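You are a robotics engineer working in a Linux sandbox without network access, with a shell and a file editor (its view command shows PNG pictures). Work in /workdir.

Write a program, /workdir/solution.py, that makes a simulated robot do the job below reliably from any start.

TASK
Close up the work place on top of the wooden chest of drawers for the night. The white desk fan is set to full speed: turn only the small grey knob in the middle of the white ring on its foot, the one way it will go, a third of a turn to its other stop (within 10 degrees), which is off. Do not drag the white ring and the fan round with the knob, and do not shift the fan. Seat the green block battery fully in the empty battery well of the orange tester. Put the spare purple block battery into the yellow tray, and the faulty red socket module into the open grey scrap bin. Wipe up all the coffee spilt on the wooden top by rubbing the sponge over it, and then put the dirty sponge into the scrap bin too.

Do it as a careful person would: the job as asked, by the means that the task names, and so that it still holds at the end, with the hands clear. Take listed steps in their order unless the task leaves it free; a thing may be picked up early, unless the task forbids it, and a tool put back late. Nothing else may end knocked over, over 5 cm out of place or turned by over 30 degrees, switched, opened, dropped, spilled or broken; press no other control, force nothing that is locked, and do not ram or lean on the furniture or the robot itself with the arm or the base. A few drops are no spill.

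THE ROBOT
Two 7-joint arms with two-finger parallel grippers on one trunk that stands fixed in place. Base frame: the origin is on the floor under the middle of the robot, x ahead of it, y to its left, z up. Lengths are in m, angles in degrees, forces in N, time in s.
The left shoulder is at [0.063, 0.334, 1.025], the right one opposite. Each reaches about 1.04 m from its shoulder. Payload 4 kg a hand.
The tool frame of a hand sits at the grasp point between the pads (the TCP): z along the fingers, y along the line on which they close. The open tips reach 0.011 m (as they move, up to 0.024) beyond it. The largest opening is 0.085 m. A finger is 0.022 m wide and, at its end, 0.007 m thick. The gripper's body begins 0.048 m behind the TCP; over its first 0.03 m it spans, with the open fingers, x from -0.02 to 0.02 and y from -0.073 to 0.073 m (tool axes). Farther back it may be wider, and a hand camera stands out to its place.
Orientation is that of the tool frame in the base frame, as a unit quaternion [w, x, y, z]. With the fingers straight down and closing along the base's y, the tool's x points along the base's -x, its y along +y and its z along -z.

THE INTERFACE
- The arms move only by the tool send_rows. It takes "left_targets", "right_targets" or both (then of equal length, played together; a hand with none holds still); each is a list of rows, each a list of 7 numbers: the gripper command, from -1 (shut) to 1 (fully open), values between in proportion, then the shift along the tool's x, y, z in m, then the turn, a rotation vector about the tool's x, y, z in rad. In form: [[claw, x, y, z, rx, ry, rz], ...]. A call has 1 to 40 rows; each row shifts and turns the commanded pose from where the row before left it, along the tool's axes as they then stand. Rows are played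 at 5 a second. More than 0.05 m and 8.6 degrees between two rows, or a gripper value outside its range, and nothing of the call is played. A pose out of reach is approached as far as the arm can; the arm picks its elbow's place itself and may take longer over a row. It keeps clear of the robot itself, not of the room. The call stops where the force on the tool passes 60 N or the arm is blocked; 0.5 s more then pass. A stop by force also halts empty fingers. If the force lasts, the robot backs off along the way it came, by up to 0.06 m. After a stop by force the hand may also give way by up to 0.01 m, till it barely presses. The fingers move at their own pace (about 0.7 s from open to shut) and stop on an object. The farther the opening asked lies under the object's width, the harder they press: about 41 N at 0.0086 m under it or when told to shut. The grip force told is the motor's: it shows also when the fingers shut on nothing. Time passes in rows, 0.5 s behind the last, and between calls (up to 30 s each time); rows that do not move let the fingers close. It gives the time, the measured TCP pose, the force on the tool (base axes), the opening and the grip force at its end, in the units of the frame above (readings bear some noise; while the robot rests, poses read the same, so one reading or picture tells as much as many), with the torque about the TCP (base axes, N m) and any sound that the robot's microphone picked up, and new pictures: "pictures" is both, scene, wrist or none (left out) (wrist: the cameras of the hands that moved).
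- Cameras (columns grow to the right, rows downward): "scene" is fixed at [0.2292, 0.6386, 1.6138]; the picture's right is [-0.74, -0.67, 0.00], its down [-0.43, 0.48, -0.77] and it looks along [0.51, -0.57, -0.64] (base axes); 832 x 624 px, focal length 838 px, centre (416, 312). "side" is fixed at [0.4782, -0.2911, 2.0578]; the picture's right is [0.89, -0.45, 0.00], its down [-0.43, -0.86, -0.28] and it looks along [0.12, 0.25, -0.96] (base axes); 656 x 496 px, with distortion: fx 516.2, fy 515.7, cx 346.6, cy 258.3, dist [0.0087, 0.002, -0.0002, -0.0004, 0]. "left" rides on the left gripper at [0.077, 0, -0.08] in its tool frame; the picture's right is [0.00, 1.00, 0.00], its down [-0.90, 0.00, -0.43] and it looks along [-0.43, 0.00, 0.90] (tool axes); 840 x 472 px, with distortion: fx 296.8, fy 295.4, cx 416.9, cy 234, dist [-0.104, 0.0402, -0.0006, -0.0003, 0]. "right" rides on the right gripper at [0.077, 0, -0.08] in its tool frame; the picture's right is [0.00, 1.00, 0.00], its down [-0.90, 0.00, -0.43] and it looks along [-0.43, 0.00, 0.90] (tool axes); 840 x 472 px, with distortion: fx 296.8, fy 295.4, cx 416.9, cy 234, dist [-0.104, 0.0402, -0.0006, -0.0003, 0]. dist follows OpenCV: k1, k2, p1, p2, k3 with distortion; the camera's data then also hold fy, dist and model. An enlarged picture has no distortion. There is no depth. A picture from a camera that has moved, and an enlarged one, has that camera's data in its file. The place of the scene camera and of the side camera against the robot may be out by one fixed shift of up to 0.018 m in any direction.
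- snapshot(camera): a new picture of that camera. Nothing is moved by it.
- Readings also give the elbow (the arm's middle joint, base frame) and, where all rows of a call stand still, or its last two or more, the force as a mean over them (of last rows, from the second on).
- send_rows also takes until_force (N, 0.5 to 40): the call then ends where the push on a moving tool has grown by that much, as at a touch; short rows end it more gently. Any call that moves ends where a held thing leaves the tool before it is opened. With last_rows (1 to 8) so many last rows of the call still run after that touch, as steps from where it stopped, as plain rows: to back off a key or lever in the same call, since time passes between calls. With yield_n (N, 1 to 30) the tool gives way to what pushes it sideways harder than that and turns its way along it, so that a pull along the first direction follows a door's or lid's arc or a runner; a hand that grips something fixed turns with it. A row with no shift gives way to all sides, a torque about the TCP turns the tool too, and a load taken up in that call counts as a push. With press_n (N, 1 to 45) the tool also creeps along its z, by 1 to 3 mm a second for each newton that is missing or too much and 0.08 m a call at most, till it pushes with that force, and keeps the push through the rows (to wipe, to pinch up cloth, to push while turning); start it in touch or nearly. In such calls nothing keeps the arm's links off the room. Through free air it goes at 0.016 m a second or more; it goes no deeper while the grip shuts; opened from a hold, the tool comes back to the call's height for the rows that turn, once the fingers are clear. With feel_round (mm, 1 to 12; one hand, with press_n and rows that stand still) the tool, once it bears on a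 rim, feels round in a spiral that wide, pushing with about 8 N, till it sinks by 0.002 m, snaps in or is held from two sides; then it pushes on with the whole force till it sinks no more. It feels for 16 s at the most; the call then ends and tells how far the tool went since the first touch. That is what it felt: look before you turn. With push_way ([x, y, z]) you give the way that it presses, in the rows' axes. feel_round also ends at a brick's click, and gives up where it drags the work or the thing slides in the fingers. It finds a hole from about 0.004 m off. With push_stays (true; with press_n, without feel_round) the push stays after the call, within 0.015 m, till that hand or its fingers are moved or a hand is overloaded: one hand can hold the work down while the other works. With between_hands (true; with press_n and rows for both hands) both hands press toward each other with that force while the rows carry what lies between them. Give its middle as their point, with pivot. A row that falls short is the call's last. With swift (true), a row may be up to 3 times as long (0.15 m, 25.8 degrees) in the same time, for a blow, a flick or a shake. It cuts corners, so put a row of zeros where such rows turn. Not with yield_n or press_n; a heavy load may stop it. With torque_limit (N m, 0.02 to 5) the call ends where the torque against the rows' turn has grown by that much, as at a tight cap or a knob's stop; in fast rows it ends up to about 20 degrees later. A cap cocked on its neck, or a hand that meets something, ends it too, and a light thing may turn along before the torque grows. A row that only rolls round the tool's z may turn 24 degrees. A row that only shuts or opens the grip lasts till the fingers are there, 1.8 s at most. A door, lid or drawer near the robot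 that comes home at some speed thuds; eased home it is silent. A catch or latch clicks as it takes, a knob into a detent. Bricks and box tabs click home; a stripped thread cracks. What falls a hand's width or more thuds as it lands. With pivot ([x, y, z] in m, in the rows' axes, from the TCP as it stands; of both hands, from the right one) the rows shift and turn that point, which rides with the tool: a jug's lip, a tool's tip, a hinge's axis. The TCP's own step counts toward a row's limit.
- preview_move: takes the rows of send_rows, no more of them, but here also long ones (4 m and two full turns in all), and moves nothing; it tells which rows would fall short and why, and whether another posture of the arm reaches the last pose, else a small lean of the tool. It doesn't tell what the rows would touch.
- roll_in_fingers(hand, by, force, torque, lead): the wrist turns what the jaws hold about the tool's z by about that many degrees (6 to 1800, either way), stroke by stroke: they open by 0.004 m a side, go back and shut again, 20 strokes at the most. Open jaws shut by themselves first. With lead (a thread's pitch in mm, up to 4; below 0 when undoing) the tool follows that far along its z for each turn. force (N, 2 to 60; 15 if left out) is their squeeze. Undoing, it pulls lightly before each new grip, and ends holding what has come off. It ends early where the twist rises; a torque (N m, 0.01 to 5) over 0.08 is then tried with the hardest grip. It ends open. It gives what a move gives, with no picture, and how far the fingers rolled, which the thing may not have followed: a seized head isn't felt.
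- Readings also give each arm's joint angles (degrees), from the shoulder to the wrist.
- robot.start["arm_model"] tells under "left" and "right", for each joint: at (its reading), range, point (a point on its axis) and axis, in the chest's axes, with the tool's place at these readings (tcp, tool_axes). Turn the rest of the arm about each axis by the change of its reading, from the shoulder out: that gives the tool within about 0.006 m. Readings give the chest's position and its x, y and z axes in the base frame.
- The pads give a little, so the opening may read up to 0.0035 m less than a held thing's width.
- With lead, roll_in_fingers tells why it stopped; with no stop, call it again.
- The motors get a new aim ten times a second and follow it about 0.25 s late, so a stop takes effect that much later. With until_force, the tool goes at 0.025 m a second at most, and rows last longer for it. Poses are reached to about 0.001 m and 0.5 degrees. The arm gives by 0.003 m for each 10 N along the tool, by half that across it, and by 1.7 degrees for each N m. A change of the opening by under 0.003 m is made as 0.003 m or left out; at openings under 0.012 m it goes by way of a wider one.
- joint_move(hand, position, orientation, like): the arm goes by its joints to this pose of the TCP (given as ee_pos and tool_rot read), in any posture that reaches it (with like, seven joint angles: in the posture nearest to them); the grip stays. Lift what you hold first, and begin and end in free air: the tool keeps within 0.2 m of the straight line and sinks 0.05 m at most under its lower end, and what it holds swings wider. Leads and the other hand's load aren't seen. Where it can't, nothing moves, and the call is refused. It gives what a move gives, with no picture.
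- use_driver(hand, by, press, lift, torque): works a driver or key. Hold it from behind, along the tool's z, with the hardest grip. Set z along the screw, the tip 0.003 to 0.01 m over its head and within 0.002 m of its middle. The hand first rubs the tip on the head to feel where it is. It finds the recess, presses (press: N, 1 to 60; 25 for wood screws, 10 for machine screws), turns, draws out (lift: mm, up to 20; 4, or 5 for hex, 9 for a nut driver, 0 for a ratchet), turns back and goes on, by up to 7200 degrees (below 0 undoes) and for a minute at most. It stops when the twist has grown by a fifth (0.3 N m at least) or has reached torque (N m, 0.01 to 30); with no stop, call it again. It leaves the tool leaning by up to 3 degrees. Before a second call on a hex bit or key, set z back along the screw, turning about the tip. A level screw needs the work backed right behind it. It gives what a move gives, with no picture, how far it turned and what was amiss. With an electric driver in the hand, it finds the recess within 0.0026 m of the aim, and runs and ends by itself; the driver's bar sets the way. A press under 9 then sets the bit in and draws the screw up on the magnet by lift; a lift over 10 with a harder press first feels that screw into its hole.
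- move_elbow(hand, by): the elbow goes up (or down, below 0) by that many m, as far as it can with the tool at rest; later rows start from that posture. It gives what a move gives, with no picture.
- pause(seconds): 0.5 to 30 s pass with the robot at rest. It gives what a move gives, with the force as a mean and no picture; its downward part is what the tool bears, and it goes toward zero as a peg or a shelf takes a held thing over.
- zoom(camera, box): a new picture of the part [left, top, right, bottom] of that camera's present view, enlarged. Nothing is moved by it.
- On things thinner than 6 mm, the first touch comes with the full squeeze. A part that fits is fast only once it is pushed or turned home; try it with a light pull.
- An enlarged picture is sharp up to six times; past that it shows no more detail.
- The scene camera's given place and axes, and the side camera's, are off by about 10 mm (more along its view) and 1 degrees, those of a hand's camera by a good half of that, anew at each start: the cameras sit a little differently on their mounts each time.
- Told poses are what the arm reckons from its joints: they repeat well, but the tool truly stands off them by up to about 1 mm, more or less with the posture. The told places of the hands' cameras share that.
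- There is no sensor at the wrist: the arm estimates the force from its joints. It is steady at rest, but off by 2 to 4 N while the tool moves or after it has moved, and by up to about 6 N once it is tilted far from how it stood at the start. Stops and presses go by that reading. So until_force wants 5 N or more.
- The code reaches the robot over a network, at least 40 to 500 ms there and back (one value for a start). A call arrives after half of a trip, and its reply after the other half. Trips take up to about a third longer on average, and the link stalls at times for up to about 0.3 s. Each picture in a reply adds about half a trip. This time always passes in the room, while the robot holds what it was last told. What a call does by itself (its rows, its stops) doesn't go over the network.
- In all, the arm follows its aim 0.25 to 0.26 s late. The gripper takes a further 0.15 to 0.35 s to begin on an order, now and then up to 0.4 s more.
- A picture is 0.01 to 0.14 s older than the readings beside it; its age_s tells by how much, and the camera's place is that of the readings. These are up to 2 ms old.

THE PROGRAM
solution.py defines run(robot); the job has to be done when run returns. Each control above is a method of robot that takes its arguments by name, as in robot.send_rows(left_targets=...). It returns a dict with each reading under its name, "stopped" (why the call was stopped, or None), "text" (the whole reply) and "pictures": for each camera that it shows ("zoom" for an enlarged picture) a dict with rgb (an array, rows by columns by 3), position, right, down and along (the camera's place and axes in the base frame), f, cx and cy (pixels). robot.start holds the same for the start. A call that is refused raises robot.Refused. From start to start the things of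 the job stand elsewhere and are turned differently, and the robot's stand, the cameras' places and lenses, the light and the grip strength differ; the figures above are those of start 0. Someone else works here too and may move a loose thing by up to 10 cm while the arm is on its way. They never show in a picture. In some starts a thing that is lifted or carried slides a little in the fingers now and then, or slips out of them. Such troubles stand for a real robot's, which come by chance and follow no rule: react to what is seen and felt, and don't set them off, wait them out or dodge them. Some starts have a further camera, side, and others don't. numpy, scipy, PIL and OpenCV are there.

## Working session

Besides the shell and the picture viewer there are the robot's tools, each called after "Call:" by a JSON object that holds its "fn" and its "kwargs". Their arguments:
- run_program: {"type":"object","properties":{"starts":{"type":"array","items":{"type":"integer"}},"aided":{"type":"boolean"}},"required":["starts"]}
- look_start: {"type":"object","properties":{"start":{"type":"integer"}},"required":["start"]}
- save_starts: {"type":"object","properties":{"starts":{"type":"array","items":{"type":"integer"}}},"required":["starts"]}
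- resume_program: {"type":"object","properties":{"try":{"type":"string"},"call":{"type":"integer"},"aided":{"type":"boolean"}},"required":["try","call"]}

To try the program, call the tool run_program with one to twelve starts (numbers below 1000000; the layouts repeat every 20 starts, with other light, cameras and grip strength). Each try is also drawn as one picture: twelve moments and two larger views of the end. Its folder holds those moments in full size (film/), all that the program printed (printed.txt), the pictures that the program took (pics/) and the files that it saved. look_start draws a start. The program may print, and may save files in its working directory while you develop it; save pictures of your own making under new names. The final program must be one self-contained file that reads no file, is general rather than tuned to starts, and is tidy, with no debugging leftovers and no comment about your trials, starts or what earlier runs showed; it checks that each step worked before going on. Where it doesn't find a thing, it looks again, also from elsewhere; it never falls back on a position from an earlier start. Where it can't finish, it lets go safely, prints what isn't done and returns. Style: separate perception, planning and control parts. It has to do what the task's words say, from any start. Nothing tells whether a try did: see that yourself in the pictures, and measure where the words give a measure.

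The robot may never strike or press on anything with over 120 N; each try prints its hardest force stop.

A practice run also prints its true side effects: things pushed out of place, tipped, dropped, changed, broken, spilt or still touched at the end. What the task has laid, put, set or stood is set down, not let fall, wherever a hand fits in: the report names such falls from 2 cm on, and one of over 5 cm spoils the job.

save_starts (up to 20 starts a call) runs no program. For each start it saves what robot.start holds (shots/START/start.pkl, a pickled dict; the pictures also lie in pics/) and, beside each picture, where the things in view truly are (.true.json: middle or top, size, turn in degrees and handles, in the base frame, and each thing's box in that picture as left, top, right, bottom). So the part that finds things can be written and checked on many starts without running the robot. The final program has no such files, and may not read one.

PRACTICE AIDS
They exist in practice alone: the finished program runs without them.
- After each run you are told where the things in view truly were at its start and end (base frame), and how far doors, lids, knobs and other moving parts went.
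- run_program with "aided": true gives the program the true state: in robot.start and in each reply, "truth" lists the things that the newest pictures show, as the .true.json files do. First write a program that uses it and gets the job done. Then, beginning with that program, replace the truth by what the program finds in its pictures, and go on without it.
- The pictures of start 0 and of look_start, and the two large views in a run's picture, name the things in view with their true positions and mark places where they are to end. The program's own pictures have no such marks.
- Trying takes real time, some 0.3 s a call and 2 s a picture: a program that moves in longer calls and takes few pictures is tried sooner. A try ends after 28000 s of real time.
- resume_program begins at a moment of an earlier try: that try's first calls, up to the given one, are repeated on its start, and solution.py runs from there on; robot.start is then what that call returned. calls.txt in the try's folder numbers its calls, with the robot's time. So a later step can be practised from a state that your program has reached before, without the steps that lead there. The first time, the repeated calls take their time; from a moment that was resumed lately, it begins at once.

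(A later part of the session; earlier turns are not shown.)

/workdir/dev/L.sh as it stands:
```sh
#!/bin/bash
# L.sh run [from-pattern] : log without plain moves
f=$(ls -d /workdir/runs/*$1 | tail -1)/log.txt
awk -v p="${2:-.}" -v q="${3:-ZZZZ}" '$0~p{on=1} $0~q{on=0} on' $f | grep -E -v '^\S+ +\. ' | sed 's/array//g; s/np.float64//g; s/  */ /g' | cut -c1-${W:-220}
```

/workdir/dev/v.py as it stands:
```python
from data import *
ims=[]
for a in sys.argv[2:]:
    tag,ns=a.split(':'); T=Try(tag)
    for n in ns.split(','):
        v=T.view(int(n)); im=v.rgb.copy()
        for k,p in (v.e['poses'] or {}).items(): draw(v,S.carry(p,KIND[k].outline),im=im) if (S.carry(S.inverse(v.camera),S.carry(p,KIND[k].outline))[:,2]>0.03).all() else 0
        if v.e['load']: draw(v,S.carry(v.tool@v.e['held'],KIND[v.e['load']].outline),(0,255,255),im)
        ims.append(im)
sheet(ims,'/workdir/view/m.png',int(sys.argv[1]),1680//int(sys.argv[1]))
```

Call:
{"fn": "run_program", "kwargs": {"starts": [249,242,247,253], "aided": true}}

```text
start 249: the program ran to its end; ended at 174 s after 146 calls; force stops 0; side effects: sponge was laid on the spill, not wiped over it; picture: runs/039_start249/film.png
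truly, at the start (base frame, m): desk fan speed dial middle [0.697, -0.363, 0.887], turned to 120.0 degrees (shut 0.0, open 120.0); block battery middle [0.639, -0.133, 0.848], turned 117.0 degrees; battery well top [0.681, -0.065, 0.86], turned 180.0 degrees; block battery middle [0.762, -0.178, 0.848], turned 24.0 degrees; parts tray middle [0.84, -0.02, 0.848], turned -90.0 degrees; socket module middle [0.575, 0.092, 0.849], turned -80.0 degrees; scrap bin middle [0.828, 0.271, 0.902], turned -176.0 degrees; sponge middle [0.604, 0.285, 0.856]; tester switch middle [0.624, -0.024, 0.881], slid to 0.0 (shut 0.0, open 0.016)
truly, at the end (base frame, m): desk fan speed dial middle [0.697, -0.363, 0.887], turned to 120.0 degrees (shut 0.0, open 120.0); block battery middle [0.674, -0.066, 0.868], turned 179.0 degrees; battery well top [0.674, -0.066, 0.86], turned 178.0 degrees; block battery middle [0.762, -0.178, 0.848], turned 24.0 degrees; parts tray middle [0.84, -0.02, 0.848], turned -90.0 degrees; socket module middle [0.575, 0.092, 0.849], turned -80.0 degrees; scrap bin middle [0.828, 0.271, 0.902], turned -176.0 degrees; sponge middle [0.604, 0.285, 0.856]; desk fan vanes middle [0.724, -0.371, 1.105], turned to 807751.9 degrees (shut 0.0, open 180.0); kitchen scale tare button middle [0.584, 0.465, 0.859], slid to -0.0 (shut 0.0, open 0.002); desk fan middle [0.765, -0.382, 1.039], turned -105.0 degrees; kitchen scale middle [0.67, 0.52, 0.849], turned -90.0 degrees
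truly, parts that move: desk fan speed dial turns from 0 (shut) to 120 (open) degrees: 120 at the start, 120 to 120 on the way, 120 at the end; tester switch slides from 0 (shut) to 16 (open) mm: 0 at the start, 0 to 0 on the way, 0 at the end; desk fan vanes turns from 0 (shut) to 180 (open) degrees: 109619 at the start, 109619 to 807752 on the way, 807752 at the end; kitchen scale tare button slides from 0 (shut) to 2 (open) mm: -0 at the start, -0 to -0 on the way, -0 at the end; silver terminal screw turns from 0 (shut) to 720 (open) degrees: 0 at the start, 0 to 0 on the way, 0 at the end; brass terminal screw turns from 0 (shut) to 720 (open) degrees: 0 at the start, 0 to 0 on the way, 0 at the end; top left drawer unit drawer slides from 0 (shut) to 353 (open) mm: 0 at the start, 0 to 0 on the way, 0 at the end; top right drawer unit drawer slides from 0 (shut) to 353 (open) mm: 0 at the start, 0 to 0 on the way, 0 at the end
None

start 242: the program ran to its end; ended at 132 s after 95 calls; force stops 0; side effects: sponge was laid on the spill, not wiped over it; picture: runs/039_start242/film.png
truly, at the start (base frame, m): desk fan speed dial middle [0.747, -0.413, 0.887], turned to 120.0 degrees (shut 0.0, open 120.0); block battery middle [0.617, -0.373, 0.848], turned -159.0 degrees; battery well top [0.731, -0.115, 0.86], turned 180.0 degrees; block battery middle [0.778, -0.237, 0.848], turned -23.0 degrees; parts tray middle [0.89, -0.07, 0.848], turned -90.0 degrees; socket module middle [0.612, 0.055, 0.849], turned -114.0 degrees; scrap bin middle [0.916, 0.137, 0.902], turned 4.0 degrees; sponge middle [0.629, 0.271, 0.856]; tester switch middle [0.674, -0.074, 0.881], slid to 0.0 (shut 0.0, open 0.016)
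truly, at the end (base frame, m): desk fan speed dial middle [0.747, -0.413, 0.887], turned to 120.0 degrees (shut 0.0, open 120.0); block battery middle [0.728, -0.118, 0.868], turned 180.0 degrees; battery well top [0.728, -0.116, 0.86], turned 179.0 degrees; block battery middle [0.778, -0.237, 0.848], turned -23.0 degrees; parts tray middle [0.89, -0.07, 0.848], turned -90.0 degrees; socket module middle [0.612, 0.055, 0.849], turned -114.0 degrees; scrap bin middle [0.916, 0.137, 0.902], turned 4.0 degrees; sponge middle [0.629, 0.271, 0.856]; desk fan vanes middle [0.774, -0.421, 1.105], turned to 626858.6 degrees (shut 0.0, open 180.0); kitchen scale tare button middle [0.634, 0.415, 0.859], slid to -0.0 (shut 0.0, open 0.002); kitchen scale middle [0.72, 0.47, 0.849], turned -90.0 degrees; desk fan middle [0.815, -0.432, 1.039], turned -105.0 degrees; tester switch middle [0.672, -0.074, 0.881], slid to 0.0 (shut 0.0, open 0.016)
truly, parts that move: desk fan speed dial turns from 0 (shut) to 120 (open) degrees: 120 at the start, 120 to 120 on the way, 120 at the end; tester switch slides from 0 (shut) to 16 (open) mm: 0 at the start, 0 to 0 on the way, 0 at the end; desk fan vanes turns from 0 (shut) to 180 (open) degrees: 103849 at the start, 103849 to 626859 on the way, 626859 at the end; kitchen scale tare button slides from 0 (shut) to 2 (open) mm: -0 at the start, -0 to -0 on the way, -0 at the end; top left drawer unit drawer slides from 0 (shut) to 353 (open) mm: 0 at the start, 0 to 0 on the way, 0 at the end; silver terminal screw turns from 0 (shut) to 720 (open) degrees: 0 at the start, 0 to 0 on the way, 0 at the end; brass terminal screw turns from 0 (shut) to 720 (open) degrees: 0 at the start, 0 to 0 on the way, 0 at the end; top right drawer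 unit drawer slides from 0 (shut) to 353 (open) mm: 0 at the start, 0 to 0 on the way, 0 at the end
None

start 247: the program ran to its end; ended at 624 s after 542 calls; force stops 0; side effects: sponge was laid on the spill, not wiped over it; picture: runs/039_start247/film.png
truly, at the start (base frame, m): desk fan speed dial middle [0.697, -0.413, 0.887], turned to 120.0 degrees (shut 0.0, open 120.0); block battery middle [0.727, -0.006, 0.848], turned 6.0 degrees; battery well top [0.681, -0.115, 0.86], turned 180.0 degrees; block battery middle [0.799, -0.232, 0.848], turned -121.0 degrees; parts tray middle [0.84, -0.07, 0.848], turned -90.0 degrees; socket module middle [0.658, -0.004, 0.849], turned 32.0 degrees; scrap bin middle [0.903, 0.165, 0.902], turned -170.0 degrees; sponge middle [0.629, 0.306, 0.856]
truly, at the end (base frame, m): desk fan speed dial middle [0.697, -0.413, 0.887], turned to 120.0 degrees (shut 0.0, open 120.0); block battery middle [0.668, -0.22, 0.848], turned -120.0 degrees; battery well top [0.678, -0.116, 0.86], turned 179.0 degrees; block battery middle [0.799, -0.232, 0.848], turned -121.0 degrees; parts tray middle [0.84, -0.07, 0.848], turned -90.0 degrees; socket module middle [0.658, -0.004, 0.849], turned 32.0 degrees; scrap bin middle [0.903, 0.165, 0.902], turned -170.0 degrees; sponge middle [0.629, 0.306, 0.856]; desk fan vanes middle [0.724, -0.421, 1.105], turned to 2694680.5 degrees (shut 0.0, open 180.0); kitchen scale tare button middle [0.584, 0.415, 0.859], slid to -0.0 (shut 0.0, open 0.002); desk fan middle [0.765, -0.432, 1.039], turned -105.0 degrees; kitchen scale middle [0.67, 0.47, 0.849], turned -90.0 degrees; tester switch middle [0.622, -0.074, 0.881], slid to 0.0 (shut 0.0, open 0.016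); continuity tester middle [0.647, -0.091, 0.861], turned 179.0 degrees
truly, parts that move: desk fan speed dial turns from 0 (shut) to 120 (open) degrees: 120 at the start, 120 to 120 on the way, 120 at the end; desk fan vanes turns from 0 (shut) to 180 (open) degrees: 108608 at the start, 108608 to 2.69468e+06 on the way, 2.69468e+06 at the end; tester switch slides from 0 (shut) to 16 (open) mm: 0 at the start, 0 to 0 on the way, 0 at the end; kitchen scale tare button slides from 0 (shut) to 2 (open) mm: -0 at the start, -0 to -0 on the way, -0 at the end; top left drawer unit drawer slides from 0 (shut) to 353 (open) mm: 0 at the start, 0 to 0 on the way, 0 at the end; brass terminal screw turns from 0 (shut) to 720 (open) degrees: 0 at the start, 0 to 0 on the way, 0 at the end; silver terminal screw turns from 0 (shut) to 720 (open) degrees: 0 at the start, 0 to 0 on the way, 0 at the end; top right drawer unit drawer slides from 0 (shut) to 353 (open) mm: 0 at the start, 0 to 0 on the way, 0 at the end
no suitable grip on the green battery was found

start 253: the program ran to its end; ended at 234 s after 149 calls; force stops 0; side effects: sponge was laid on the spill, not wiped over it; picture: runs/039_start253/film.png
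truly, at the start (base frame, m): desk fan speed dial middle [0.697, -0.363, 0.887], turned to 120.0 degrees (shut 0.0, open 120.0); block battery middle [0.668, -0.175, 0.848], turned -19.0 degrees; battery well top [0.681, -0.065, 0.86], turned 180.0 degrees; block battery middle [0.742, -0.187, 0.848], turned -18.0 degrees; parts tray middle [0.84, -0.02, 0.848], turned -90.0 degrees; socket module middle [0.655, 0.079, 0.849], turned 106.0 degrees; scrap bin middle [0.868, 0.231, 0.902], turned -6.0 degrees; sponge middle [0.687, 0.357, 0.856]
truly, at the end (base frame, m): desk fan speed dial middle [0.697, -0.363, 0.887], turned to 120.0 degrees (shut 0.0, open 120.0); block battery middle [0.676, -0.066, 0.868], turned 178.0 degrees; battery well top [0.676, -0.067, 0.86], turned 179.0 degrees; block battery middle [0.742, -0.187, 0.848], turned -18.0 degrees; parts tray middle [0.84, -0.02, 0.848], turned -90.0 degrees; socket module middle [0.655, 0.079, 0.849], turned 106.0 degrees; scrap bin middle [0.868, 0.231, 0.902], turned -6.0 degrees; sponge middle [0.687, 0.357, 0.856]; desk fan vanes middle [0.724, -0.371, 1.105], turned to 1057129.6 degrees (shut 0.0, open 180.0); kitchen scale tare button middle [0.584, 0.465, 0.859], slid to -0.0 (shut 0.0, open 0.002); desk fan middle [0.765, -0.382, 1.039], turned -105.0 degrees; kitchen scale middle [0.67, 0.52, 0.849], turned -90.0 degrees
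truly, parts that move: desk fan speed dial turns from 0 (shut) to 120 (open) degrees: 120 at the start, 120 to 120 on the way, 120 at the end; desk fan vanes turns from 0 (shut) to 180 (open) degrees: 110588 at the start, 110588 to 1.05713e+06 on the way, 1.05713e+06 at the end; kitchen scale tare button slides from 0 (shut) to 2 (open) mm: -0 at the start, -0 to -0 on the way, -0 at the end; tester switch slides from 0 (shut) to 16 (open) mm: 0 at the start, 0 to 0 on the way, 0 at the end; brass terminal screw turns from 0 (shut) to 720 (open) degrees: 0 at the start, 0 to 0 on the way, 0 at the end; silver terminal screw turns from 0 (shut) to 720 (open) degrees: 0 at the start, 0 to 0 on the way, 0 at the end; top left drawer unit drawer slides from 0 (shut) to 353 (open) mm: 0 at the start, 0 to 0 on the way, 0 at the end; top right drawer unit drawer slides from 0 (shut) to 353 (open) mm: 0 at the start, 0 to 0 on the way, 0 at the end
None
```

```bash
cd /workdir; for s in 249 242 253; do echo == $s; W=150 dev/L.sh 039_start$s | sed -n '/seat the/,$p' | grep -v "relocate\|seen \|find_held"; done; echo == 247;  W=150 dev/L.sh 039_start247 | sed -n '/seat the/,$p' | grep -v "relocate\|seen \|find_held" | head -60
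```

```text
== 249
[54|31] ===== seat the
[54|31] plan green battery IntoWell right w26 p7 sk0 L7 c4 f0 at [ 0.68 -0.065 0.904]
[79|47] zoomed ('err', ([ 1.2, -0.5, -3. ]), -0.0, 'tilt', 0)
[79|49] held (([-0.7, 0.1, 1.2]), 'tilt', 0, 0)
[89|59] held (([-0.8, 0.5, 1. ]), 'tilt', 0, 0)
[89|59] well 0.0 (([ 0.5, -0.1, 0.1]), ([ 0.2, -0.1, -0.2])) [-6.0017 -5.9101 -5.8915 -5.7999]
[89|60] release True (([-1.5, -0.1, 0.1]), ([ 0.2, -0.1, -0.2])) fall 0 {'centre': [0.68, -0.066, 0.877], 'yaw': 180.0, 'tilt': 0, 'foot_top_z': [0.86
[93|63] after {'centre': [0.68, -0.066, 0.872], 'yaw': -180.0, 'tilt': 9, 'foot_top_z': [0.86, 0.884]}
[105|74] probe [5.5856 0.5856] {'centre': [0.68, -0.066, 0.872], 'yaw': -180.0, 'tilt': 9, 'foot_top_z': [0.86, 0.884]}
[124|93] release True (([ 0.2, 0.3, -0. ]), ([ 0.1, -0.1, 0. ])) fall 0 {'centre': [0.67, -0.17, 0.849], 'yaw': 180.0, 'tilt': 0, 'foot_top_z': [0.84,
[126|96] after {'centre': [0.67, -0.17, 0.848], 'yaw': 180.0, 'tilt': 0, 'foot_top_z': [0.84, 0.857]}
[126|96] plan green battery IntoWell right w26 p7 sk0 L7 c4 f0 at [ 0.676 -0.066 0.904]
[139|112] zoomed ('err', ([ 1.3, -0.4, -3. ]), 0.4, 'tilt', 0)
[139|114] held (([ 0.2, 0.5, -0.2]), 'tilt', 0, 0)
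[152|127] held (([-0.4, 0. , -0.2]), 'tilt', 1, 0)
[152|127] well 0.0 (([-0.3, -0.2, 0.3]), ([-0.1, -0.3, -0.2])) [-6.3185 -6.2899 -6.0346 -6.006 ]
[152|128] release True (([-5.8, -0.2, 0.3]), ([-0.1, -0.3, -0.2])) fall 0 {'centre': [0.674, -0.066, 0.878], 'yaw': 179.0, 'tilt': 1, 'foot_top_z': [0
[156|131] after {'centre': [0.674, -0.066, 0.868], 'yaw': 179.0, 'tilt': 0, 'foot_top_z': [0.86, 0.877]}
[167|141] probe [-0.5144 -0.9144] {'centre': [0.674, -0.066, 0.868], 'yaw': 179.0, 'tilt': 0, 'foot_top_z': [0.86, 0.877]}
[174|146] real 401 cpu 18
== 242
[56|33] ===== seat the
[56|33] plan green battery IntoWell right w26 p7 sk0 L7 c4 f0 at [ 0.729 -0.115 0.903]
[82|52] zoomed ('err', ([ 1.3, 0.1, -3.4]), -0.2, 'tilt', 0)
[82|54] held (([-0.2, 0.6, 0. ]), 'tilt', 0, 0)
[94|64] held (([-0.3, 0.3, 0.6]), 'tilt', 0, 0)
[94|64] well 0.0 (([-0.8, 0.4, 5. ]), ([-0.1, 0.3, 0.2])) [-1.1899 -1.1379 -0.8985 -0.8465]
[106|75] held (([0.3, 0.3, 0.6]), 'tilt', 0, 0)
[106|75] well 0.002 (([ 0.9, -0.9, -0.1]), ([ 0.3, -0.2, 0.2])) [-6.2584 -6.1027 -6.0706 -5.9149]
[106|76] release True (([-4.6, -2.9, -0.1]), ([ 0.3, -0.2, 0.2])) fall 0 {'centre': [0.727, -0.118, 0.877], 'yaw': -180.0, 'tilt': 0, 'foot_top_z': [0
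[110|79] after {'centre': [0.728, -0.118, 0.868], 'yaw': 180.0, 'tilt': 0, 'foot_top_z': [0.86, 0.877]}
[126|91] probe [-0.3055 -0.4055] {'centre': [0.728, -0.118, 0.868], 'yaw': 180.0, 'tilt': 0, 'foot_top_z': [0.86, 0.877]}
[132|95] real 293 cpu 14
== 253
[63|30] ===== seat the
[63|30] plan green battery IntoWell right w26 p0 sk0 L0 c6 f0 at [ 0.681 -0.065 0.903]
[101|48] zoomed ('err', ([ 0.3, 0. , -3.4]), -0.3, 'tilt', 0)
[101|50] held (([ 0.9, -0.1, 0.4]), 'tilt', 0, 0)
[119|63] held (([0.5, 0.7, 1.4]), 'tilt', 1, 0)
[119|63] well 0.0 (([ 0.2, -0.3, 0.3]), ([ 0.3, -0.2, 0.1])) [-4.3706 -4.2144 -4.1792 -4.023 ]
[119|64] release True (([-1.8, -0.3, 0.3]), ([ 0.3, -0.2, 0.1])) fall 0 {'centre': [0.68, -0.066, 0.878], 'yaw': 180.0, 'tilt': 1, 'foot_top_z': [0.87
[125|67] after {'centre': [0.68, -0.067, 0.872], 'yaw': 179.0, 'tilt': 9, 'foot_top_z': [0.86, 0.884]}
[141|78] probe [5.208 0.608] {'centre': [0.68, -0.067, 0.872], 'yaw': 180.0, 'tilt': 9, 'foot_top_z': [0.86, 0.884]}
[161|93] SLIP green battery {'centre': [0.687, -0.132, 0.848], 'yaw': 176.0, 'tilt': 0, 'foot_top_z': [0.84, 0.857]}
[165|97] search green battery 1 ('err', ([-1.3, 0. , 0.6]), -1.2, 'tilt', 0)
[168|100] search green battery 2 ('err', ([-1.4, 0.1, 0.6]), -1.3, 'tilt', 0)
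[168|100] plan green battery IntoWell right w26 p7 sk0 L7 c6 f0 at [ 0.675 -0.065 0.903]
[188|116] zoomed ('err', ([ 0.2, 0.9, -3.4]), 0.1, 'tilt', 0)
[188|118] held (([0.6, 0.6, 0.7]), 'tilt', 0, 0)
[204|130] held (([ 0.7, -0.2, 1.5]), 'tilt', 0, 0)
[204|130] well 0.0 (([ 1. , -0.6, 1. ]), ([-0.1, -0.1, 0.2])) [-7.2443 -7.2121 -7.1818 -7.1496]
[204|131] release True (([-4.5, -0.6, 1. ]), ([-0.1, -0.1, 0.2])) fall 0 {'centre': [0.675, -0.066, 0.875], 'yaw': 179.0, 'tilt': 0, 'foot_top_z': [0.
[210|134] after {'centre': [0.676, -0.066, 0.868], 'yaw': 178.0, 'tilt': 0, 'foot_top_z': [0.86, 0.877]}
[225|144] probe [-0.792 -0.992] {'centre': [0.676, -0.066, 0.868], 'yaw': 178.0, 'tilt': 0, 'foot_top_z': [0.86, 0.877]}
[233|149] real 509 cpu 18
== 247
[57|31] ===== seat the
[57|31] plan green battery OntoTable right w26 p15 sk0 L15 c26 f0 at [0.597 0.061 0.874]
[95|54] release True (([-0.3, -0.8, -0.3]), ([ 0. , -0.1, -0.2])) fall 0 {'centre': [0.598, 0.057, 0.849], 'yaw': 120.0, 'tilt': 0, 'foot_top_z': [0.8
[98|57] after {'centre': [0.598, 0.058, 0.848], 'yaw': 120.0, 'tilt': 0, 'foot_top_z': [0.84, 0.857]}
[98|57] plan green battery IntoWell right w26 p0 sk0 L0 c4 f0 at [ 0.682 -0.115 0.903]
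[121|74] zoomed ('err', ([ 1.4, -0.8, -3.2]), 0.0, 'tilt', 0)
[121|76] held (([-0.9, 0. , 1.3]), 'tilt', 0, 0)
[134|87] held (([-0.7, 0.8, 1.3]), 'tilt', 1, 0)
[134|87] well 0.0 (([ 0.3, 0.4, -0.5]), ([ 0.3, -0.1, -0. ])) [-5.6217 -5.5257 -5.4657 -5.3697]
[134|88] release True (([-1.7, 0.4, -0.5]), ([ 0.3, -0.1, -0. ])) fall 0 {'centre': [0.68, -0.116, 0.877], 'yaw': 180.0, 'tilt': 1, 'foot_top_z': [0.8
[139|91] after {'centre': [0.679, -0.117, 0.872], 'yaw': -180.0, 'tilt': 9, 'foot_top_z': [0.86, 0.884]}
[155|103] probe [6.0495 1.4495] {'centre': [0.679, -0.117, 0.872], 'yaw': -180.0, 'tilt': 9, 'foot_top_z': [0.86, 0.884]}
[172|117] NOTICED red module (([ 25. , -115.1, 35. ]), ([ 0. , 0. , -30.8])) ('err', ([ 25. , -115.3, 35.8]), -31.0, 'tilt', 0)
[180|124] release True (([-0.4, -0.3, 0.9]), ([-0.1, 0.2, 0. ])) fall 0 {'centre': [0.668, -0.221, 0.849], 'yaw': -120.0, 'tilt': 0, 'foot_top_z': [0.
[183|127] after {'centre': [0.668, -0.221, 0.848], 'yaw': -120.0, 'tilt': 0, 'foot_top_z': [0.84, 0.857]}
[183|127] plan green battery OntoTable right w26 p15 sk0 L15 c3 f0 at [ 0.666 -0.225 0.87 ]
[205|147] release True (([ 0.1, 1.3, -0.1]), ([0.3, 0.1, 0.1])) fall 0 {'centre': [0.668, -0.219, 0.85], 'yaw': -120.0, 'tilt': 1, 'foot_top_z': [0.84
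[208|150] after {'centre': [0.668, -0.219, 0.848], 'yaw': -120.0, 'tilt': 0, 'foot_top_z': [0.84, 0.857]}
[208|150] plan green battery OntoTable right w26 p15 sk0 L15 c3 f0 at [ 0.666 -0.225 0.87 ]
[228|170] release True (([ 1. , -0.1, 0.6]), ([-0.1, -0.3, -0.4])) fall 0 {'centre': [0.668, -0.222, 0.849], 'yaw': -120.0, 'tilt': 0, 'foot_top_z': [
[231|173] after {'centre': [0.668, -0.222, 0.848], 'yaw': -120.0, 'tilt': 0, 'foot_top_z': [0.84, 0.857]}
[231|173] plan green battery OntoTable right w26 p15 sk0 L15 c3 f0 at [ 0.666 -0.225 0.87 ]
[252|192] release True (([1.1, 0.1, 0.3]), ([ 0. , -0.2, -0.4])) fall 0 {'centre': [0.669, -0.221, 0.849], 'yaw': -121.0, 'tilt': 0, 'foot_top_z': [0.
[254|195] after {'centre': [0.669, -0.221, 0.848], 'yaw': -121.0, 'tilt': 0, 'foot_top_z': [0.84, 0.857]}
[254|195] plan green battery OntoTable right w26 p15 sk0 L15 c3 f0 at [ 0.666 -0.225 0.87 ]
[278|217] release True (([ 0.4, -0.7, -0.2]), ([-0.1, 0.2, 0. ])) fall 0 {'centre': [0.668, -0.221, 0.849], 'yaw': -120.0, 'tilt': 0, 'foot_top_z': [0
[280|220] after {'centre': [0.668, -0.221, 0.848], 'yaw': -120.0, 'tilt': 0, 'foot_top_z': [0.84, 0.857]}
[280|220] plan green battery OntoTable right w26 p15 sk0 L15 c3 f0 at [ 0.666 -0.225 0.87 ]
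[301|239] release True (([ 0.4, -0.1, 0.3]), ([-0.1, 0.1, 0. ])) fall 0 {'centre': [0.668, -0.221, 0.849], 'yaw': -120.0, 'tilt': 0, 'foot_top_z': [0.
[304|242] after {'centre': [0.668, -0.221, 0.848], 'yaw': -120.0, 'tilt': 0, 'foot_top_z': [0.84, 0.857]}
[304|242] plan green battery OntoTable right w26 p15 sk0 L15 c3 f0 at [ 0.666 -0.225 0.87 ]
[325|262] release True (([ 0.9, -0.6, 0.8]), ([-0., -0., 0.])) fall 0 {'centre': [0.668, -0.223, 0.85], 'yaw': -120.0, 'tilt': 0, 'foot_top_z': [0.841
[328|265] after {'centre': [0.668, -0.223, 0.848], 'yaw': -120.0, 'tilt': 0, 'foot_top_z': [0.84, 0.857]}
[328|265] TROUBLE no suitable grip on the green battery was found
[330|266] plan green battery OntoTable right w26 p15 sk0 L15 c3 f0 at [ 0.666 -0.225 0.87 ]
[350|286] release True (([0.3, 0.3, 1.4]), ([-0.1, -0.2, -0. ])) fall 0 {'centre': [0.668, -0.221, 0.848], 'yaw': -120.0, 'tilt': 0, 'foot_top_z': [0.
[354|289] after {'centre': [0.668, -0.221, 0.848], 'yaw': -120.0, 'tilt': 0, 'foot_top_z': [0.84, 0.857]}
[354|289] plan green battery OntoTable right w26 p15 sk0 L15 c3 f0 at [ 0.666 -0.225 0.87 ]
[375|309] release True (([ 0.8, -0.1, 10.3]), ([-0.4, -0.1, -0. ])) fall 0 {'centre': [0.669, -0.221, 0.848], 'yaw': -120.0, 'tilt': 0, 'foot_top_z': 
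[378|312] after {'centre': [0.669, -0.221, 0.848], 'yaw': -120.0, 'tilt': 0, 'foot_top_z': [0.84, 0.857]}
[378|312] plan green battery OntoTable right w26 p15 sk0 L15 c3 f0 at [ 0.666 -0.225 0.87 ]
[399|331] release True (([0.5, 0.7, 0.5]), ([ 0.1, 0.1, -0.2])) fall 0 {'centre': [0.668, -0.221, 0.849], 'yaw': -121.0, 'tilt': 1, 'foot_top_z': [0.8
[402|334] after {'centre': [0.668, -0.221, 0.848], 'yaw': -120.0, 'tilt': 0, 'foot_top_z': [0.84, 0.857]}
[402|334] plan green battery OntoTable right w26 p15 sk0 L15 c3 f0 at [ 0.666 -0.225 0.87 ]
[423|354] release True (([0.7, 0.6, 4. ]), ([0.2, 0.2, 0.4])) fall 0 {'centre': [0.668, -0.221, 0.85], 'yaw': -120.0, 'tilt': 3, 'foot_top_z': [0.84, 
[427|357] after {'centre': [0.668, -0.221, 0.848], 'yaw': -120.0, 'tilt': 0, 'foot_top_z': [0.84, 0.857]}
[427|357] plan green battery OntoTable right w26 p15 sk0 L15 c3 f0 at [ 0.666 -0.225 0.87 ]
[448|377] release True (([1.1, 0.6, 3. ]), ([-0.1, -0. , -0.3])) fall 0 {'centre': [0.669, -0.221, 0.849], 'yaw': -120.0, 'tilt': 2, 'foot_top_z': [0.
[451|380] after {'centre': [0.669, -0.221, 0.848], 'yaw': -120.0, 'tilt': 0, 'foot_top_z': [0.84, 0.857]}
[451|380] plan green battery OntoTable right w26 p15 sk0 L15 c3 f0 at [ 0.666 -0.225 0.87 ]
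[472|400] release True (([ 0.6, -0.1, 0.1]), ([ 0.2, -0.2, -0.1])) fall 0 {'centre': [0.668, -0.222, 0.849], 'yaw': -120.0, 'tilt': 0, 'foot_top_z': [
[475|403] after {'centre': [0.668, -0.222, 0.848], 'yaw': -120.0, 'tilt': 0, 'foot_top_z': [0.84, 0.857]}
[475|403] TROUBLE no suitable grip on the green battery was found
[476|404] plan green battery OntoTable right w26 p15 sk0 L15 c3 f0 at [ 0.666 -0.225 0.87 ]
[496|423] release True (([0.7, 0.4, 0.5]), ([-0.1, -0.1, -0.3])) fall 0 {'centre': [0.668, -0.222, 0.849], 'yaw': -120.0, 'tilt': 0, 'foot_top_z': [0.
[499|426] after {'centre': [0.668, -0.222, 0.848], 'yaw': -120.0, 'tilt': 0, 'foot_top_z': [0.84, 0.857]}
[499|426] plan green battery OntoTable right w26 p15 sk0 L15 c3 f0 at [ 0.666 -0.225 0.87 ]
[520|446] release True (([0.5, 0.2, 4.6]), ([-0.2, 0.2, 0.2])) fall 0 {'centre': [0.668, -0.222, 0.85], 'yaw': -120.0, 'tilt': 3, 'foot_top_z': [0.84,
[524|449] after {'centre': [0.668, -0.222, 0.848], 'yaw': -120.0, 'tilt': 0, 'foot_top_z': [0.84, 0.857]}
[524|449] plan green battery OntoTable right w26 p15 sk0 L15 c3 f0 at [ 0.666 -0.225 0.87 ]
```

```bash
cd /workdir; sed -n 1,300p src/b2_things.py
```

```text
# ---- Silhouettes and models ----

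BEARINGS = direction(np.arange(48) * 7.5)[:, :2]


def slab(low, high, rounding=0.0):
    """Outline points of a box whose upright edges are rounded."""
    inset = np.array([rounding, rounding, 0.0])
    corners = box_corners(low + inset, high - inset)
    outward = heading(np.sign(corners - corners.mean(axis=0)))
    return (corners[:, None] + rounding * direction(outward[:, None] + (-45, -15, 15, 45))).reshape(-1, 3)


def line(start, end):
    """An edge of a model, as three short pieces of eight points each."""
    return np.linspace(start, end, 28)[2:-2].reshape(3, 8, 3)


def rectangle(low, high, height):
    corners = box_corners((*low, height), (*high, height))[[0, 2, 6, 4]]
    return np.vstack([line(a, b) for a, b in zip(corners, np.roll(corners, -1, axis=0))])


def ring(radius, height):
    return circle(radius, height, 128).reshape(16, 8, 3)


@dataclass(frozen=True, eq=False)
class Kind:
    """What a thing looks like. Its frame lies in the middle of its bounding box."""
    name: str
    size: tuple
    colour: object
    outline: np.ndarray
    tolerance: float = 0.003


def apart_from(view, mask):
    """For each pixel, about how far it lies from a mask, measured on the top."""
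    solid = cv2.morphologyEx(mask.astype(np.uint8), cv2.MORPH_OPEN, np.ones((3, 3)))
    return cv2.distanceTransform(1 - solid, cv2.DIST_L2, 3) * (view.eye[2] - TABLE_GUESS) / view.focal[0]


def with_label(colour):
    """A battery's colour together with its white print and its dark faces."""
    def mask(view):
        apart = apart_from(view, colour(view))
        shaded = (view.val < 0.22) | (view.val < 0.45) & ~hue_in(view, 12, 60)
        return colour(view) | (apart < 0.013) & (view.sat < 0.22) | (apart < 0.024) & shaded
    return mask


def with_panel(view):
    """The tester's orange together with its black panel."""
    return is_orange(view) | is_black(view) & (apart_from(view, is_orange(view) & (view.val > 0.55)) < 0.06)


BATTERY_SIZE = (0.048, 0.026, 0.017)
BATTERY_BODY = slab((-0.0215, -0.013, -0.0085), (0.024, 0.013, 0.0085), 0.0015)
BATTERY_EDGES = np.vstack([rectangle((-0.021, -0.0127), (0.0237, 0.0127), 0.0083),
                           line((-0.0103, -0.012, 0.0085), (-0.0103, 0.012, 0.0085))])
BATTERY_BAND = slab((-0.02, -0.009, 0.0085), (-0.014, 0.009, 0.0085), 0.002)
GREEN = Kind('green battery', BATTERY_SIZE, with_label(is_blue_green), BATTERY_BODY)
PURPLE = Kind('purple battery', BATTERY_SIZE, with_label(is_purple), BATTERY_BODY)
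MODULE = Kind('red module', (0.045, 0.022, 0.019), is_red,
              slab((-0.0225, -0.011, -0.0095), (0.0225, 0.011, 0.007), 0.003))
SPONGE = Kind('sponge', (0.09, 0.06, 0.032), is_green,
              slab((-0.0463, -0.0315, 0.009), (0.0463, 0.0315, 0.016), 0.008), 0.004)
OVERTURNED_SPONGE = replace(SPONGE, colour=is_foam, outline=slab((-0.046, -0.031, -0.016), (0.046, 0.031, 0.016), 0.008))
TRAY = Kind('tray', (0.12, 0.09, 0.016), is_yellow,
            slab((-0.06, -0.045, -0.008), (0.06, 0.045, 0.008), 0.008), 0.004)
TESTER = Kind('tester', (0.13, 0.096, 0.035), with_panel,
              slab((-0.065, -0.048, -0.0175), (0.065, 0.048, 0.0175), 0.005), 0.004)
BIN = Kind('scrap bin', (0.15, 0.235, 0.125), is_grey,
           np.vstack([slab((-0.075, -0.1175, 0.06), (0.075, 0.1175, 0.0625), 0.002),
                      slab((-0.069, -0.111, -0.06), (0.069, 0.111, 0.0), 0.004)]), 0.008)
LOOSE = (SPONGE, MODULE, PURPLE, GREEN)
TRAY_FLOOR, BIN_FLOOR, WELL_FLOOR = 0.003, 0.003, 0.02
WELL = frame((-0.031, 0.025, 0.011))
WELL_RIM = rectangle((-0.0567, 0.0103), (-0.0053, 0.0397), 0.0175)
PANEL_RIM = rectangle((-0.0586, -0.0424), (0.0604, 0.0066), 0.0178)
KNOB_RADIUS, KNOB_HEIGHT, FIN_HEIGHT = 0.0157, 0.036, 0.0235
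FOOT_RADIUS, KNOB_TO_FOOT = 0.1, 0.055
KNOB_EDGES = np.vstack([ring(0.0163, 0.0), ring(KNOB_RADIUS, 0.011),
                        rectangle((-0.0155, -0.0045), (0.0155, 0.0045), FIN_HEIGHT)])


@dataclass
class Silhouette:
    """How far a blob reaches along each bearing, where it may go on, and where it plainly does."""
    view: View
    reach: np.ndarray
    cut: np.ndarray
    overlong: np.ndarray

    def misfit(self, points):
        gap = (self.view.flat(points) @ BEARINGS.T).max(axis=0) - self.reach
        distance = length(points.mean(axis=0) - self.view.eye)
        depth = (points.mean(axis=0) - self.view.eye) @ self.view.camera[:3, 2]
        return np.where(self.cut, 0.3 * np.minimum(gap, 0), gap) * depth * depth / distance


def silhouette(view, mask, points, margin, known):
    """The blob of a colour mask where a thing is expected; known tells where the mask counts."""
    expected = view.region(points)
    shown = (known & (view.open > 0)).astype(np.uint8)
    usable = shown & view.region(points, margin)
    blob = cv2.morphologyEx(usable & mask, cv2.MORPH_OPEN, np.ones((2, 2), np.uint8), anchor=(0, 0))
    blob = np.roll(blob, (1, 1), (0, 1))
    count, labels, stats, _ = cv2.connectedComponentsWithStats(blob)
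    inside = np.bincount(labels[expected], minlength=count)
    keep = (inside > 0.4 * stats[:, cv2.CC_STAT_AREA]) & (inside > 0.02 * inside[1:].sum())
    keep[0] = False
    if inside[keep].sum() < max(25, 0.1 * expected.sum(), 0.2 * shown[expected].sum()):
        return None
    contours, _ = cv2.findContours(keep[labels].astype(np.uint8), cv2.RETR_EXTERNAL, cv2.CHAIN_APPROX_NONE)
    rim = np.vstack(contours)[:, 0]
    along = view.unbend(rim) @ BEARINGS.T
    pixel = 1 / view.focal[0]
    reach = along.max(axis=0)
    cut, hidden = (along[cv2.erode(area, np.ones((5, 5)))[rim[:, 1], rim[:, 0]] == 0].max(axis=0, initial=-np.inf)
                   > reach - 0.7 * pixel for area in (usable, shown))
    return Silhouette(view, reach + 0.35 * pixel, cut, cut & ~hidden)


def fit(outline, shapes, place):
    """The pose place(x) that fits an outline to its silhouettes best, and the misfit left."""
    def misfit(x):
        points = carry(place(x), outline)
        return np.concatenate([shape.misfit(points) for shape in shapes])

    found = least_squares(misfit, np.zeros(3), x_scale=0.01, loss='soft_l1', f_scale=0.0008, max_nfev=25)
    whole, overlong = sum((~shape.cut).sum() for shape in shapes), sum(shape.overlong.sum() for shape in shapes)
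    left = np.minimum(np.abs(found.fun), 0.012).sum() + 0.006 * overlong
    return place(found.x), left / (whole + overlong) if whole >= 16 else np.inf


def sliding(pose):
    """Poses that a thing can take by sliding and turning on a level top."""
    return lambda x: frame(pose[:3, 3] + (x[0], x[1], 0), spin(Z, 1500 * x[2]) @ pose[:3, :3])


def snap(views, pieces, place, span):
    """The pose place(x), with x within a span, that lays a model's edges on colour steps.

    Also gives how well they fit, from 0 to 1.
    """
    trials = np.array(list(itertools.product(np.linspace(-1, 1, 21), repeat=3)))
    centre, span, quality = np.zeros(3), np.array(span), 0.0
    for _ in range(2):
        points = carry(place(centre), pieces)
        middle = points.mean(axis=1)
        moves = np.array([carry(place(centre + step), pieces.mean(axis=1)) - middle for step in np.diag(span)])
        score, count = np.zeros(len(trials)), 0
        for view in views:
            normal = np.cross(points[:, -1] - points[:, 0], middle - view.eye)
            normal /= length(normal)[:, None]
            slopes = np.einsum('kpi,pi->pk', moves, normal)
            offsets = np.linspace(-1, 1, 81) * max(np.abs(slopes).sum(axis=1).max(), 0.003)
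            across = points[:, :, None] + offsets[:, None] * normal[:, None, None]
            shown = view.shows(across).all(axis=1)
            profile = np.log(view.sample(view.colour, across) + 25).mean(axis=1)
            steps = length(gaussian_filter1d(profile, 1.5, axis=1, order=1)) * minimum_filter1d(shown, 7)
            steps /= steps.max(axis=1, keepdims=True) + 0.008
            for step, slope in zip(steps[shown[:, 40]], slopes[shown[:, 40]]):
                score += np.sqrt(np.interp(trials @ slope, offsets, step))
                count += 1
        if count < len(pieces) / 3:
            return place(centre), 0.0
        centre, span = centre + trials[score.argmax()] * span, span / 5
        quality = (score.max() / count) ** 2
    return place(centre), quality


@dataclass
class Table:
    height: float
    low: np.ndarray
    high: np.ndarray

    def grid(self, above, step):
        return level_grid(self.height + above, step, list(zip(self.low - 0.01, self.high + 0.01)))

    def holds(self, points, margin=0.0):
        return ((points[..., :2] > self.low + margin) & (points[..., :2] < self.high - margin)).all(axis=-1)

    def sections(self):
        """Points that are spread over the whole top, the middle ones first."""
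        spots = [self.low + (self.high - self.low) * (x, y) for y in (0.5, 0.3, 0.7, 0.12, 0.88) for x in (0.22, 0.7)]
        return [np.append(spot, self.height) for spot in spots]

    def around(self, point, half, above=0.0):
        """A coarse grid on the top around a point."""
        centre = np.clip(point[:2], self.low + half / 2, self.high - half / 2)
        grid = level_grid(self.height + above, half / 2, np.column_stack([centre - half, centre + 1.01 * half]))
        return grid[self.holds(grid)]

    def near(self, points, distance):
        """A grid on the top within a distance of some points."""
        grid = self.grid(0.0, 0.015)
        grid = grid[self.holds(grid)]
        return grid[length(grid[:, None] - points[::4]).min(axis=1) < distance]

    def seen_in(self, view):
        """The pixels that have the table's top behind them."""
        top = box_corners((*self.low, 0), (*self.high, 0))[[0, 2, 6, 4]] + self.height * Z
        rim = np.concatenate([np.linspace(a, b, 60) for a, b in zip(top, np.roll(top, -1, axis=0))])
        flat = view.flat(rim)
        ahead = np.column_stack([flat / np.maximum(1, length(flat) / 3)[:, None], np.ones(len(rim))])
        mask = np.zeros(view.open.shape, np.uint8)
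        return cv2.fillPoly(mask, [view.pixels(carry(view.camera, ahead)).astype(np.int32)], 1) > 0


def votes(views, masks, grid):
    """For each grid point, the share of the views on it in which it has a colour."""
    seen = [view.shows(grid) for view in views]
    hits = sum(shown * view.sample(mask.astype(np.float32), grid) for view, mask, shown in zip(views, masks, seen))
    return (hits / np.maximum(sum(seen), 1)).astype(np.float32)


def peaks(score, grid, least, apart, count=3):
    score, found = score.copy(), []
    while len(found) < count and score.max() > least:
        found.append(grid[np.unravel_index(score.argmax(), score.shape)])
        score[length(grid - found[-1]) < apart] = 0
    return found


def find_table(views, height):
    grid = level_grid(height, 0.003)
    wood = votes(views, [is_wood(view) | is_coffee(view) for view in views], grid) > 0.78
    wood = cv2.morphologyEx(wood.astype(np.uint8), cv2.MORPH_OPEN, disc(2))
    _, labels, stats, _ = cv2.connectedComponentsWithStats(wood)
    if len(stats) < 2:
        raise Trouble('the wooden top was not found')
    top = labels == 1 + stats[1:, cv2.CC_STAT_AREA].argmax()
    front = np.argmax(top.sum(1) > 0.7 * top.sum(1).max())
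    rows, columns = (np.flatnonzero(line > 0.1 * line.max()) for line in (top.sum(1), top.sum(0)))
    return Table(height, grid[front, columns[0], :2], grid[rows[-1], columns[-1], :2])


def refine(kind, sights, poses, margins=(0.01, 0.008, 0.005)):
    """Fits a thing from the best of some guesses to (view, mask, known) triples.

    Gives its pose and the misfit.
    """
    hull = np.vstack([carry(pose, kind.outline) for pose in poses])
    best = poses[0], np.inf
    for margin in margins:
        shapes = [silhouette(view, mask, hull, margin, known) for view, mask, known in sights]
        shapes = [shape for shape in shapes if shape]
        if not shapes:
            return best[0], np.inf
        best = min((fit(kind.outline, shapes, sliding(pose)) for pose in poses), key=lambda result: result[1])
        poses, hull = [best[0]], carry(best[0], kind.outline)
    return best


def resting(kind, spot, level, rotation):
    """The pose of a thing that lies on a level with its coloured part over a spot."""
    rise = np.abs(rotation[2]) @ kind.size / 2
    middle = rotation @ kind.outline.mean(axis=0)
    return frame((spot[0] - middle[0], spot[1] - middle[1], level + rise), rotation)


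def closest(views, point, count):
    """The views that show a point largest."""
    showing = [view for view in views if view.shows(point[None])[0]]
    return sorted(showing, key=lambda view: length(view.eye - point) / view.focal[0])[:count]


def marked_end(pose, views, mask, patch):
    """Turns a pose half round if a mark lies at its other end."""
    def share(candidate):
        points = carry(candidate, patch)[:, None]
        return votes(views, [mask(view) for view in views], points).mean()
    return max(pose, turned(pose, 180.0), key=share)


def sharpen(kind, pose, views):
    """Sets a thing on its edges where that matters."""
    views = closest(views, pose[:3, 3], 3) or views
    if kind is TESTER:
        return snap(views, np.vstack([WELL_RIM, PANEL_RIM]), sliding(pose), (0.003, 0.003, 0.002))[0]
    if kind.size is BATTERY_SIZE and pose[2, 2] > 0.9:
        return snap(views, BATTERY_EDGES, sliding(pose), (0.003, 0.003, 0.004))[0]
    return pose


def labelled_side(pose, views):
    """Turns a battery that stands on its long edge half round if its label is on its other side."""
    def evidence(candidate):
        band = carry(candidate, BATTERY_BAND)
        facing = [view for view in views if view.shows(band).all()
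                  and (view.eye - band[0]) @ candidate[:3, 2] > 0.3 * length(view.eye - band[0])]
        white = [(view.sat < 0.25) & (view.val > 0.25) for view in facing]
        return votes(facing, white, band[:, None]).mean() if facing else 0.3
    return max([pose] + [pose @ frame(rotation=spin(axis, 180.0)) for axis in (X, Y, Z)], key=evidence)
```

```bash
cd /workdir; python3 dev/v.py 2 039_start247:117,124 038_start256:118 2>&1 | tail -2; grep -h NOTICED runs/0[23]*/log.txt | cut -c1-200
```

```text
      ~~~^^^
KeyError: 124
[227|148] NOTICED green battery (array([-46.7,  41.5, -20. ]), array([  -0. ,   -0. , -176.3])) ('err', array([-44.7,  41. , -19.4]), 4.6, 'tilt', 0)
[242|142] NOTICED green battery (array([-51.1,  34.9, -20. ]), array([  0. ,   0. , -57.3])) ('err', array([-51.3,  34.8, -19.5]), -57.5, 'tilt', 0)
[163|118] NOTICED green battery (array([-50.9,  32.4,   0. ]), array([  -0. ,   -0. , -114.6])) ('err', array([-47.4,  33.6,   0.6]), 64.2, 'tilt', 0)
[213|159] NOTICED green battery (array([ 47.6, -32.2,   0. ]), array([  0. ,   0. , 113.1])) ('err', array([0.2, 1.3, 0.6]), -2.7, 'tilt', 0)
[172|117] NOTICED red module (array([  25. , -115.1,   35. ]), array([  0. ,   0. , -30.8])) ('err', array([  25. , -115.3,   35.8]), -31.0, 'tilt', 0)
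```

```bash
cd /workdir; sed -n 300,400p src/b2_things.py; python3 dev/v.py 2 039_start247:117 038_start256:118 2>&1 | tail -2
```

```text
    return max([pose] + [pose @ frame(rotation=spin(axis, 180.0)) for axis in (X, Y, Z)], key=evidence)


def tell_ends(kind, pose, views):
    """Turns a thing half round if its two ends have been mixed up."""
    near = closest(views, pose[:3, 3], 3) or views
    if kind is TESTER:
        return marked_end(pose, near, is_black, box_corners((-0.05, -0.035, 0.0175), (0.05, -0.03, 0.0175)))
    if kind.size is BATTERY_SIZE and pose[2, 2] > 0.9:
        body = pose @ frame((0.00125, 0, 0))
        return marked_end(body, near, lambda view: view.val * (1 - view.sat), BATTERY_BAND) @ frame((-0.00125, 0, 0))
    return labelled_side(pose, near) if kind is GREEN and abs(pose[2, 1]) > 0.9 else pose


def levels_under(spot, table, others):
    """The heights at which a small thing may rest at a spot."""
    floors = {TRAY: [TRAY_FLOOR], BIN: [BIN_FLOOR], TESTER: [WELL_FLOOR, TESTER.size[2]]}
    levels = [level for kind in floors if kind in others and within(others[kind], kind.size, spot[None], 0.01)[0]
              for level in floors[kind]]
    return table.height + np.array([0.0] + levels)


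def in_front(view, spot, others):
    """The hulls of those things that may hide a spot from a view."""
    hulls = [hull_of(pose, kind.size) for kind, pose in others.items() if not within(pose, kind.size, spot[None])[0]]
    away = (spot - view.eye)[:2]
    return [hull for hull in hulls if ((hull - spot)[:, :2] @ away).min() < 0]


def sights_of(kind, views, table, others):
    """Each view with its mask of a thing's colour and the part in which that mask counts."""
    alike = {GREEN: SPONGE, OVERTURNED_SPONGE: TRAY}.get(kind)
    if alike in others:
        views = [view.without([hull_of(others[alike], alike.size)]) for view in views]
    known = [table.seen_in(view) | (kind is BIN) for view in views]
    return [(view, kind.colour(view) & where, where) for view, where in zip(views, known)]


def unblocked(sights, spot, others):
    return [(view.without(in_front(view, spot, others)), mask, known) for view, mask, known in sights]


def hollowness(kind, pose, sights):
    """The share of a thing's outline in which the views do not show its colour."""
    shown = [mask[view.region(carry(pose, kind.outline)) & (view.open > 0) & known] for view, mask, known in sights]
    return 1 - np.concatenate(shown + [[False]]).mean()


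def locate(kind, views, table, others, tumbled=False):
    """Finds a thing on the top; others holds the poses of the other things."""
    sights = sights_of(kind, views, table, others)
    grid = table.grid(kind.size[2] / 2 + kind.outline[:, 2].mean(), 0.003)
    span = np.sqrt(kind.size[0] * kind.size[1])
    score = votes([sight[0] for sight in sights], [sight[1] for sight in sights], grid)
    spots = peaks(cv2.GaussianBlur(score, (0, 0), span / 4 / 0.003), grid, 0.25, span)
    faces = [spin(X, 180.0 * (kind is OVERTURNED_SPONGE))]
    if tumbled and kind is not SPONGE:
        faces += [spin(X, 90.0), spin(Y, 90.0)]
    results = []
    for spot in spots:
        clear = unblocked(sights, spot, others)
        for face, level in itertools.product(faces, levels_under(spot, table, others if kind in LOOSE else {})):
            guesses = [resting(kind, spot, level, spin(Z, yaw) @ face) for yaw in (0, 45, 90, 135)]
            pose, misfit = refine(kind, clear, guesses)
            hollow = max(hollowness(kind, pose, clear) - (0.0 if kind is BIN else 0.35), 0.0)
            results.append((pose, misfit + 0.01 * hollow + 0.0004 * (face is not faces[0])))
    pose, misfit = min(results, key=lambda result: result[1], default=(None, np.inf))
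    if misfit < kind.tolerance:
        return sharpen(kind, tell_ends(kind, pose, views), views)
    return locate(OVERTURNED_SPONGE, views, table, others, True) if tumbled and kind is SPONGE else None


def relocate(kind, views, table, others, pose):
    """The pose of a thing that still lies about as expected, or else None."""
    kind = OVERTURNED_SPONGE if kind is SPONGE and pose[2, 2] < 0.9 else kind
    sights = unblocked(sights_of(kind, views, table, others), pose[:3, 3], others)
    found, misfit = refine(kind, sights, [pose], (0.008, 0.005))
    say('   relocate', kind.name, round(misfit * 1000, 1), delta(found, pose))
    if misfit > kind.tolerance or differ(found, pose, 0.012, 15.0):
        return None
    return pose if kind is BIN else sharpen(kind, tell_ends(kind, found, views) if kind is GREEN else found, views)


def lies_in_bin(kind, view, pose):
    """Whether a view shows a thing's colour low down in the bin."""
    half = np.array(BIN.size) / 2
    opening, bottom = (view.region(carry(pose, box_corners((*-half[:2], low), (*half[:2], high))))
                       for low, high in ((half[2], half[2]), (-half[2], 0.0)))
    coloured = is_red(view) & (view.sat > 0.4) & (view.val > 0.1) if kind is MODULE else is_sponge(view)
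    pixels = cv2.erode((opening & bottom & coloured & (view.open > 0)).astype(np.uint8), np.ones((3, 3))).sum()
    area = pixels * (length(pose[:3, 3] - half[2] * Z - view.eye) / view.focal[0]) ** 2
    say('   in bin', kind.name, round(area / (kind.size[1] * kind.size[2]), 2))
    return area > 0.25 * kind.size[1] * kind.size[2]


def sponge_rides_along(before, after, resting):
    """Whether the sponge has moved with the camera between two views, rather than staying where it should rest."""
    points = resting + level_grid(0.0, 0.002, ((-0.16, 0.16), (-0.16, 0.16)))
    by_fingers = before.region(carry(before.tool, box_corners((-0.06, -0.04, 0.015), (0.06, 0.04, 0.05))))
    shown = before.shows(points) & after.shows(points) & (before.sample(by_fingers.astype(np.uint8), points) > 0)
    first, second = (gaussian_filter(np.log((view.colour[..., 1] + 10) / (view.colour[..., 2] + 10)), 2.0)
```

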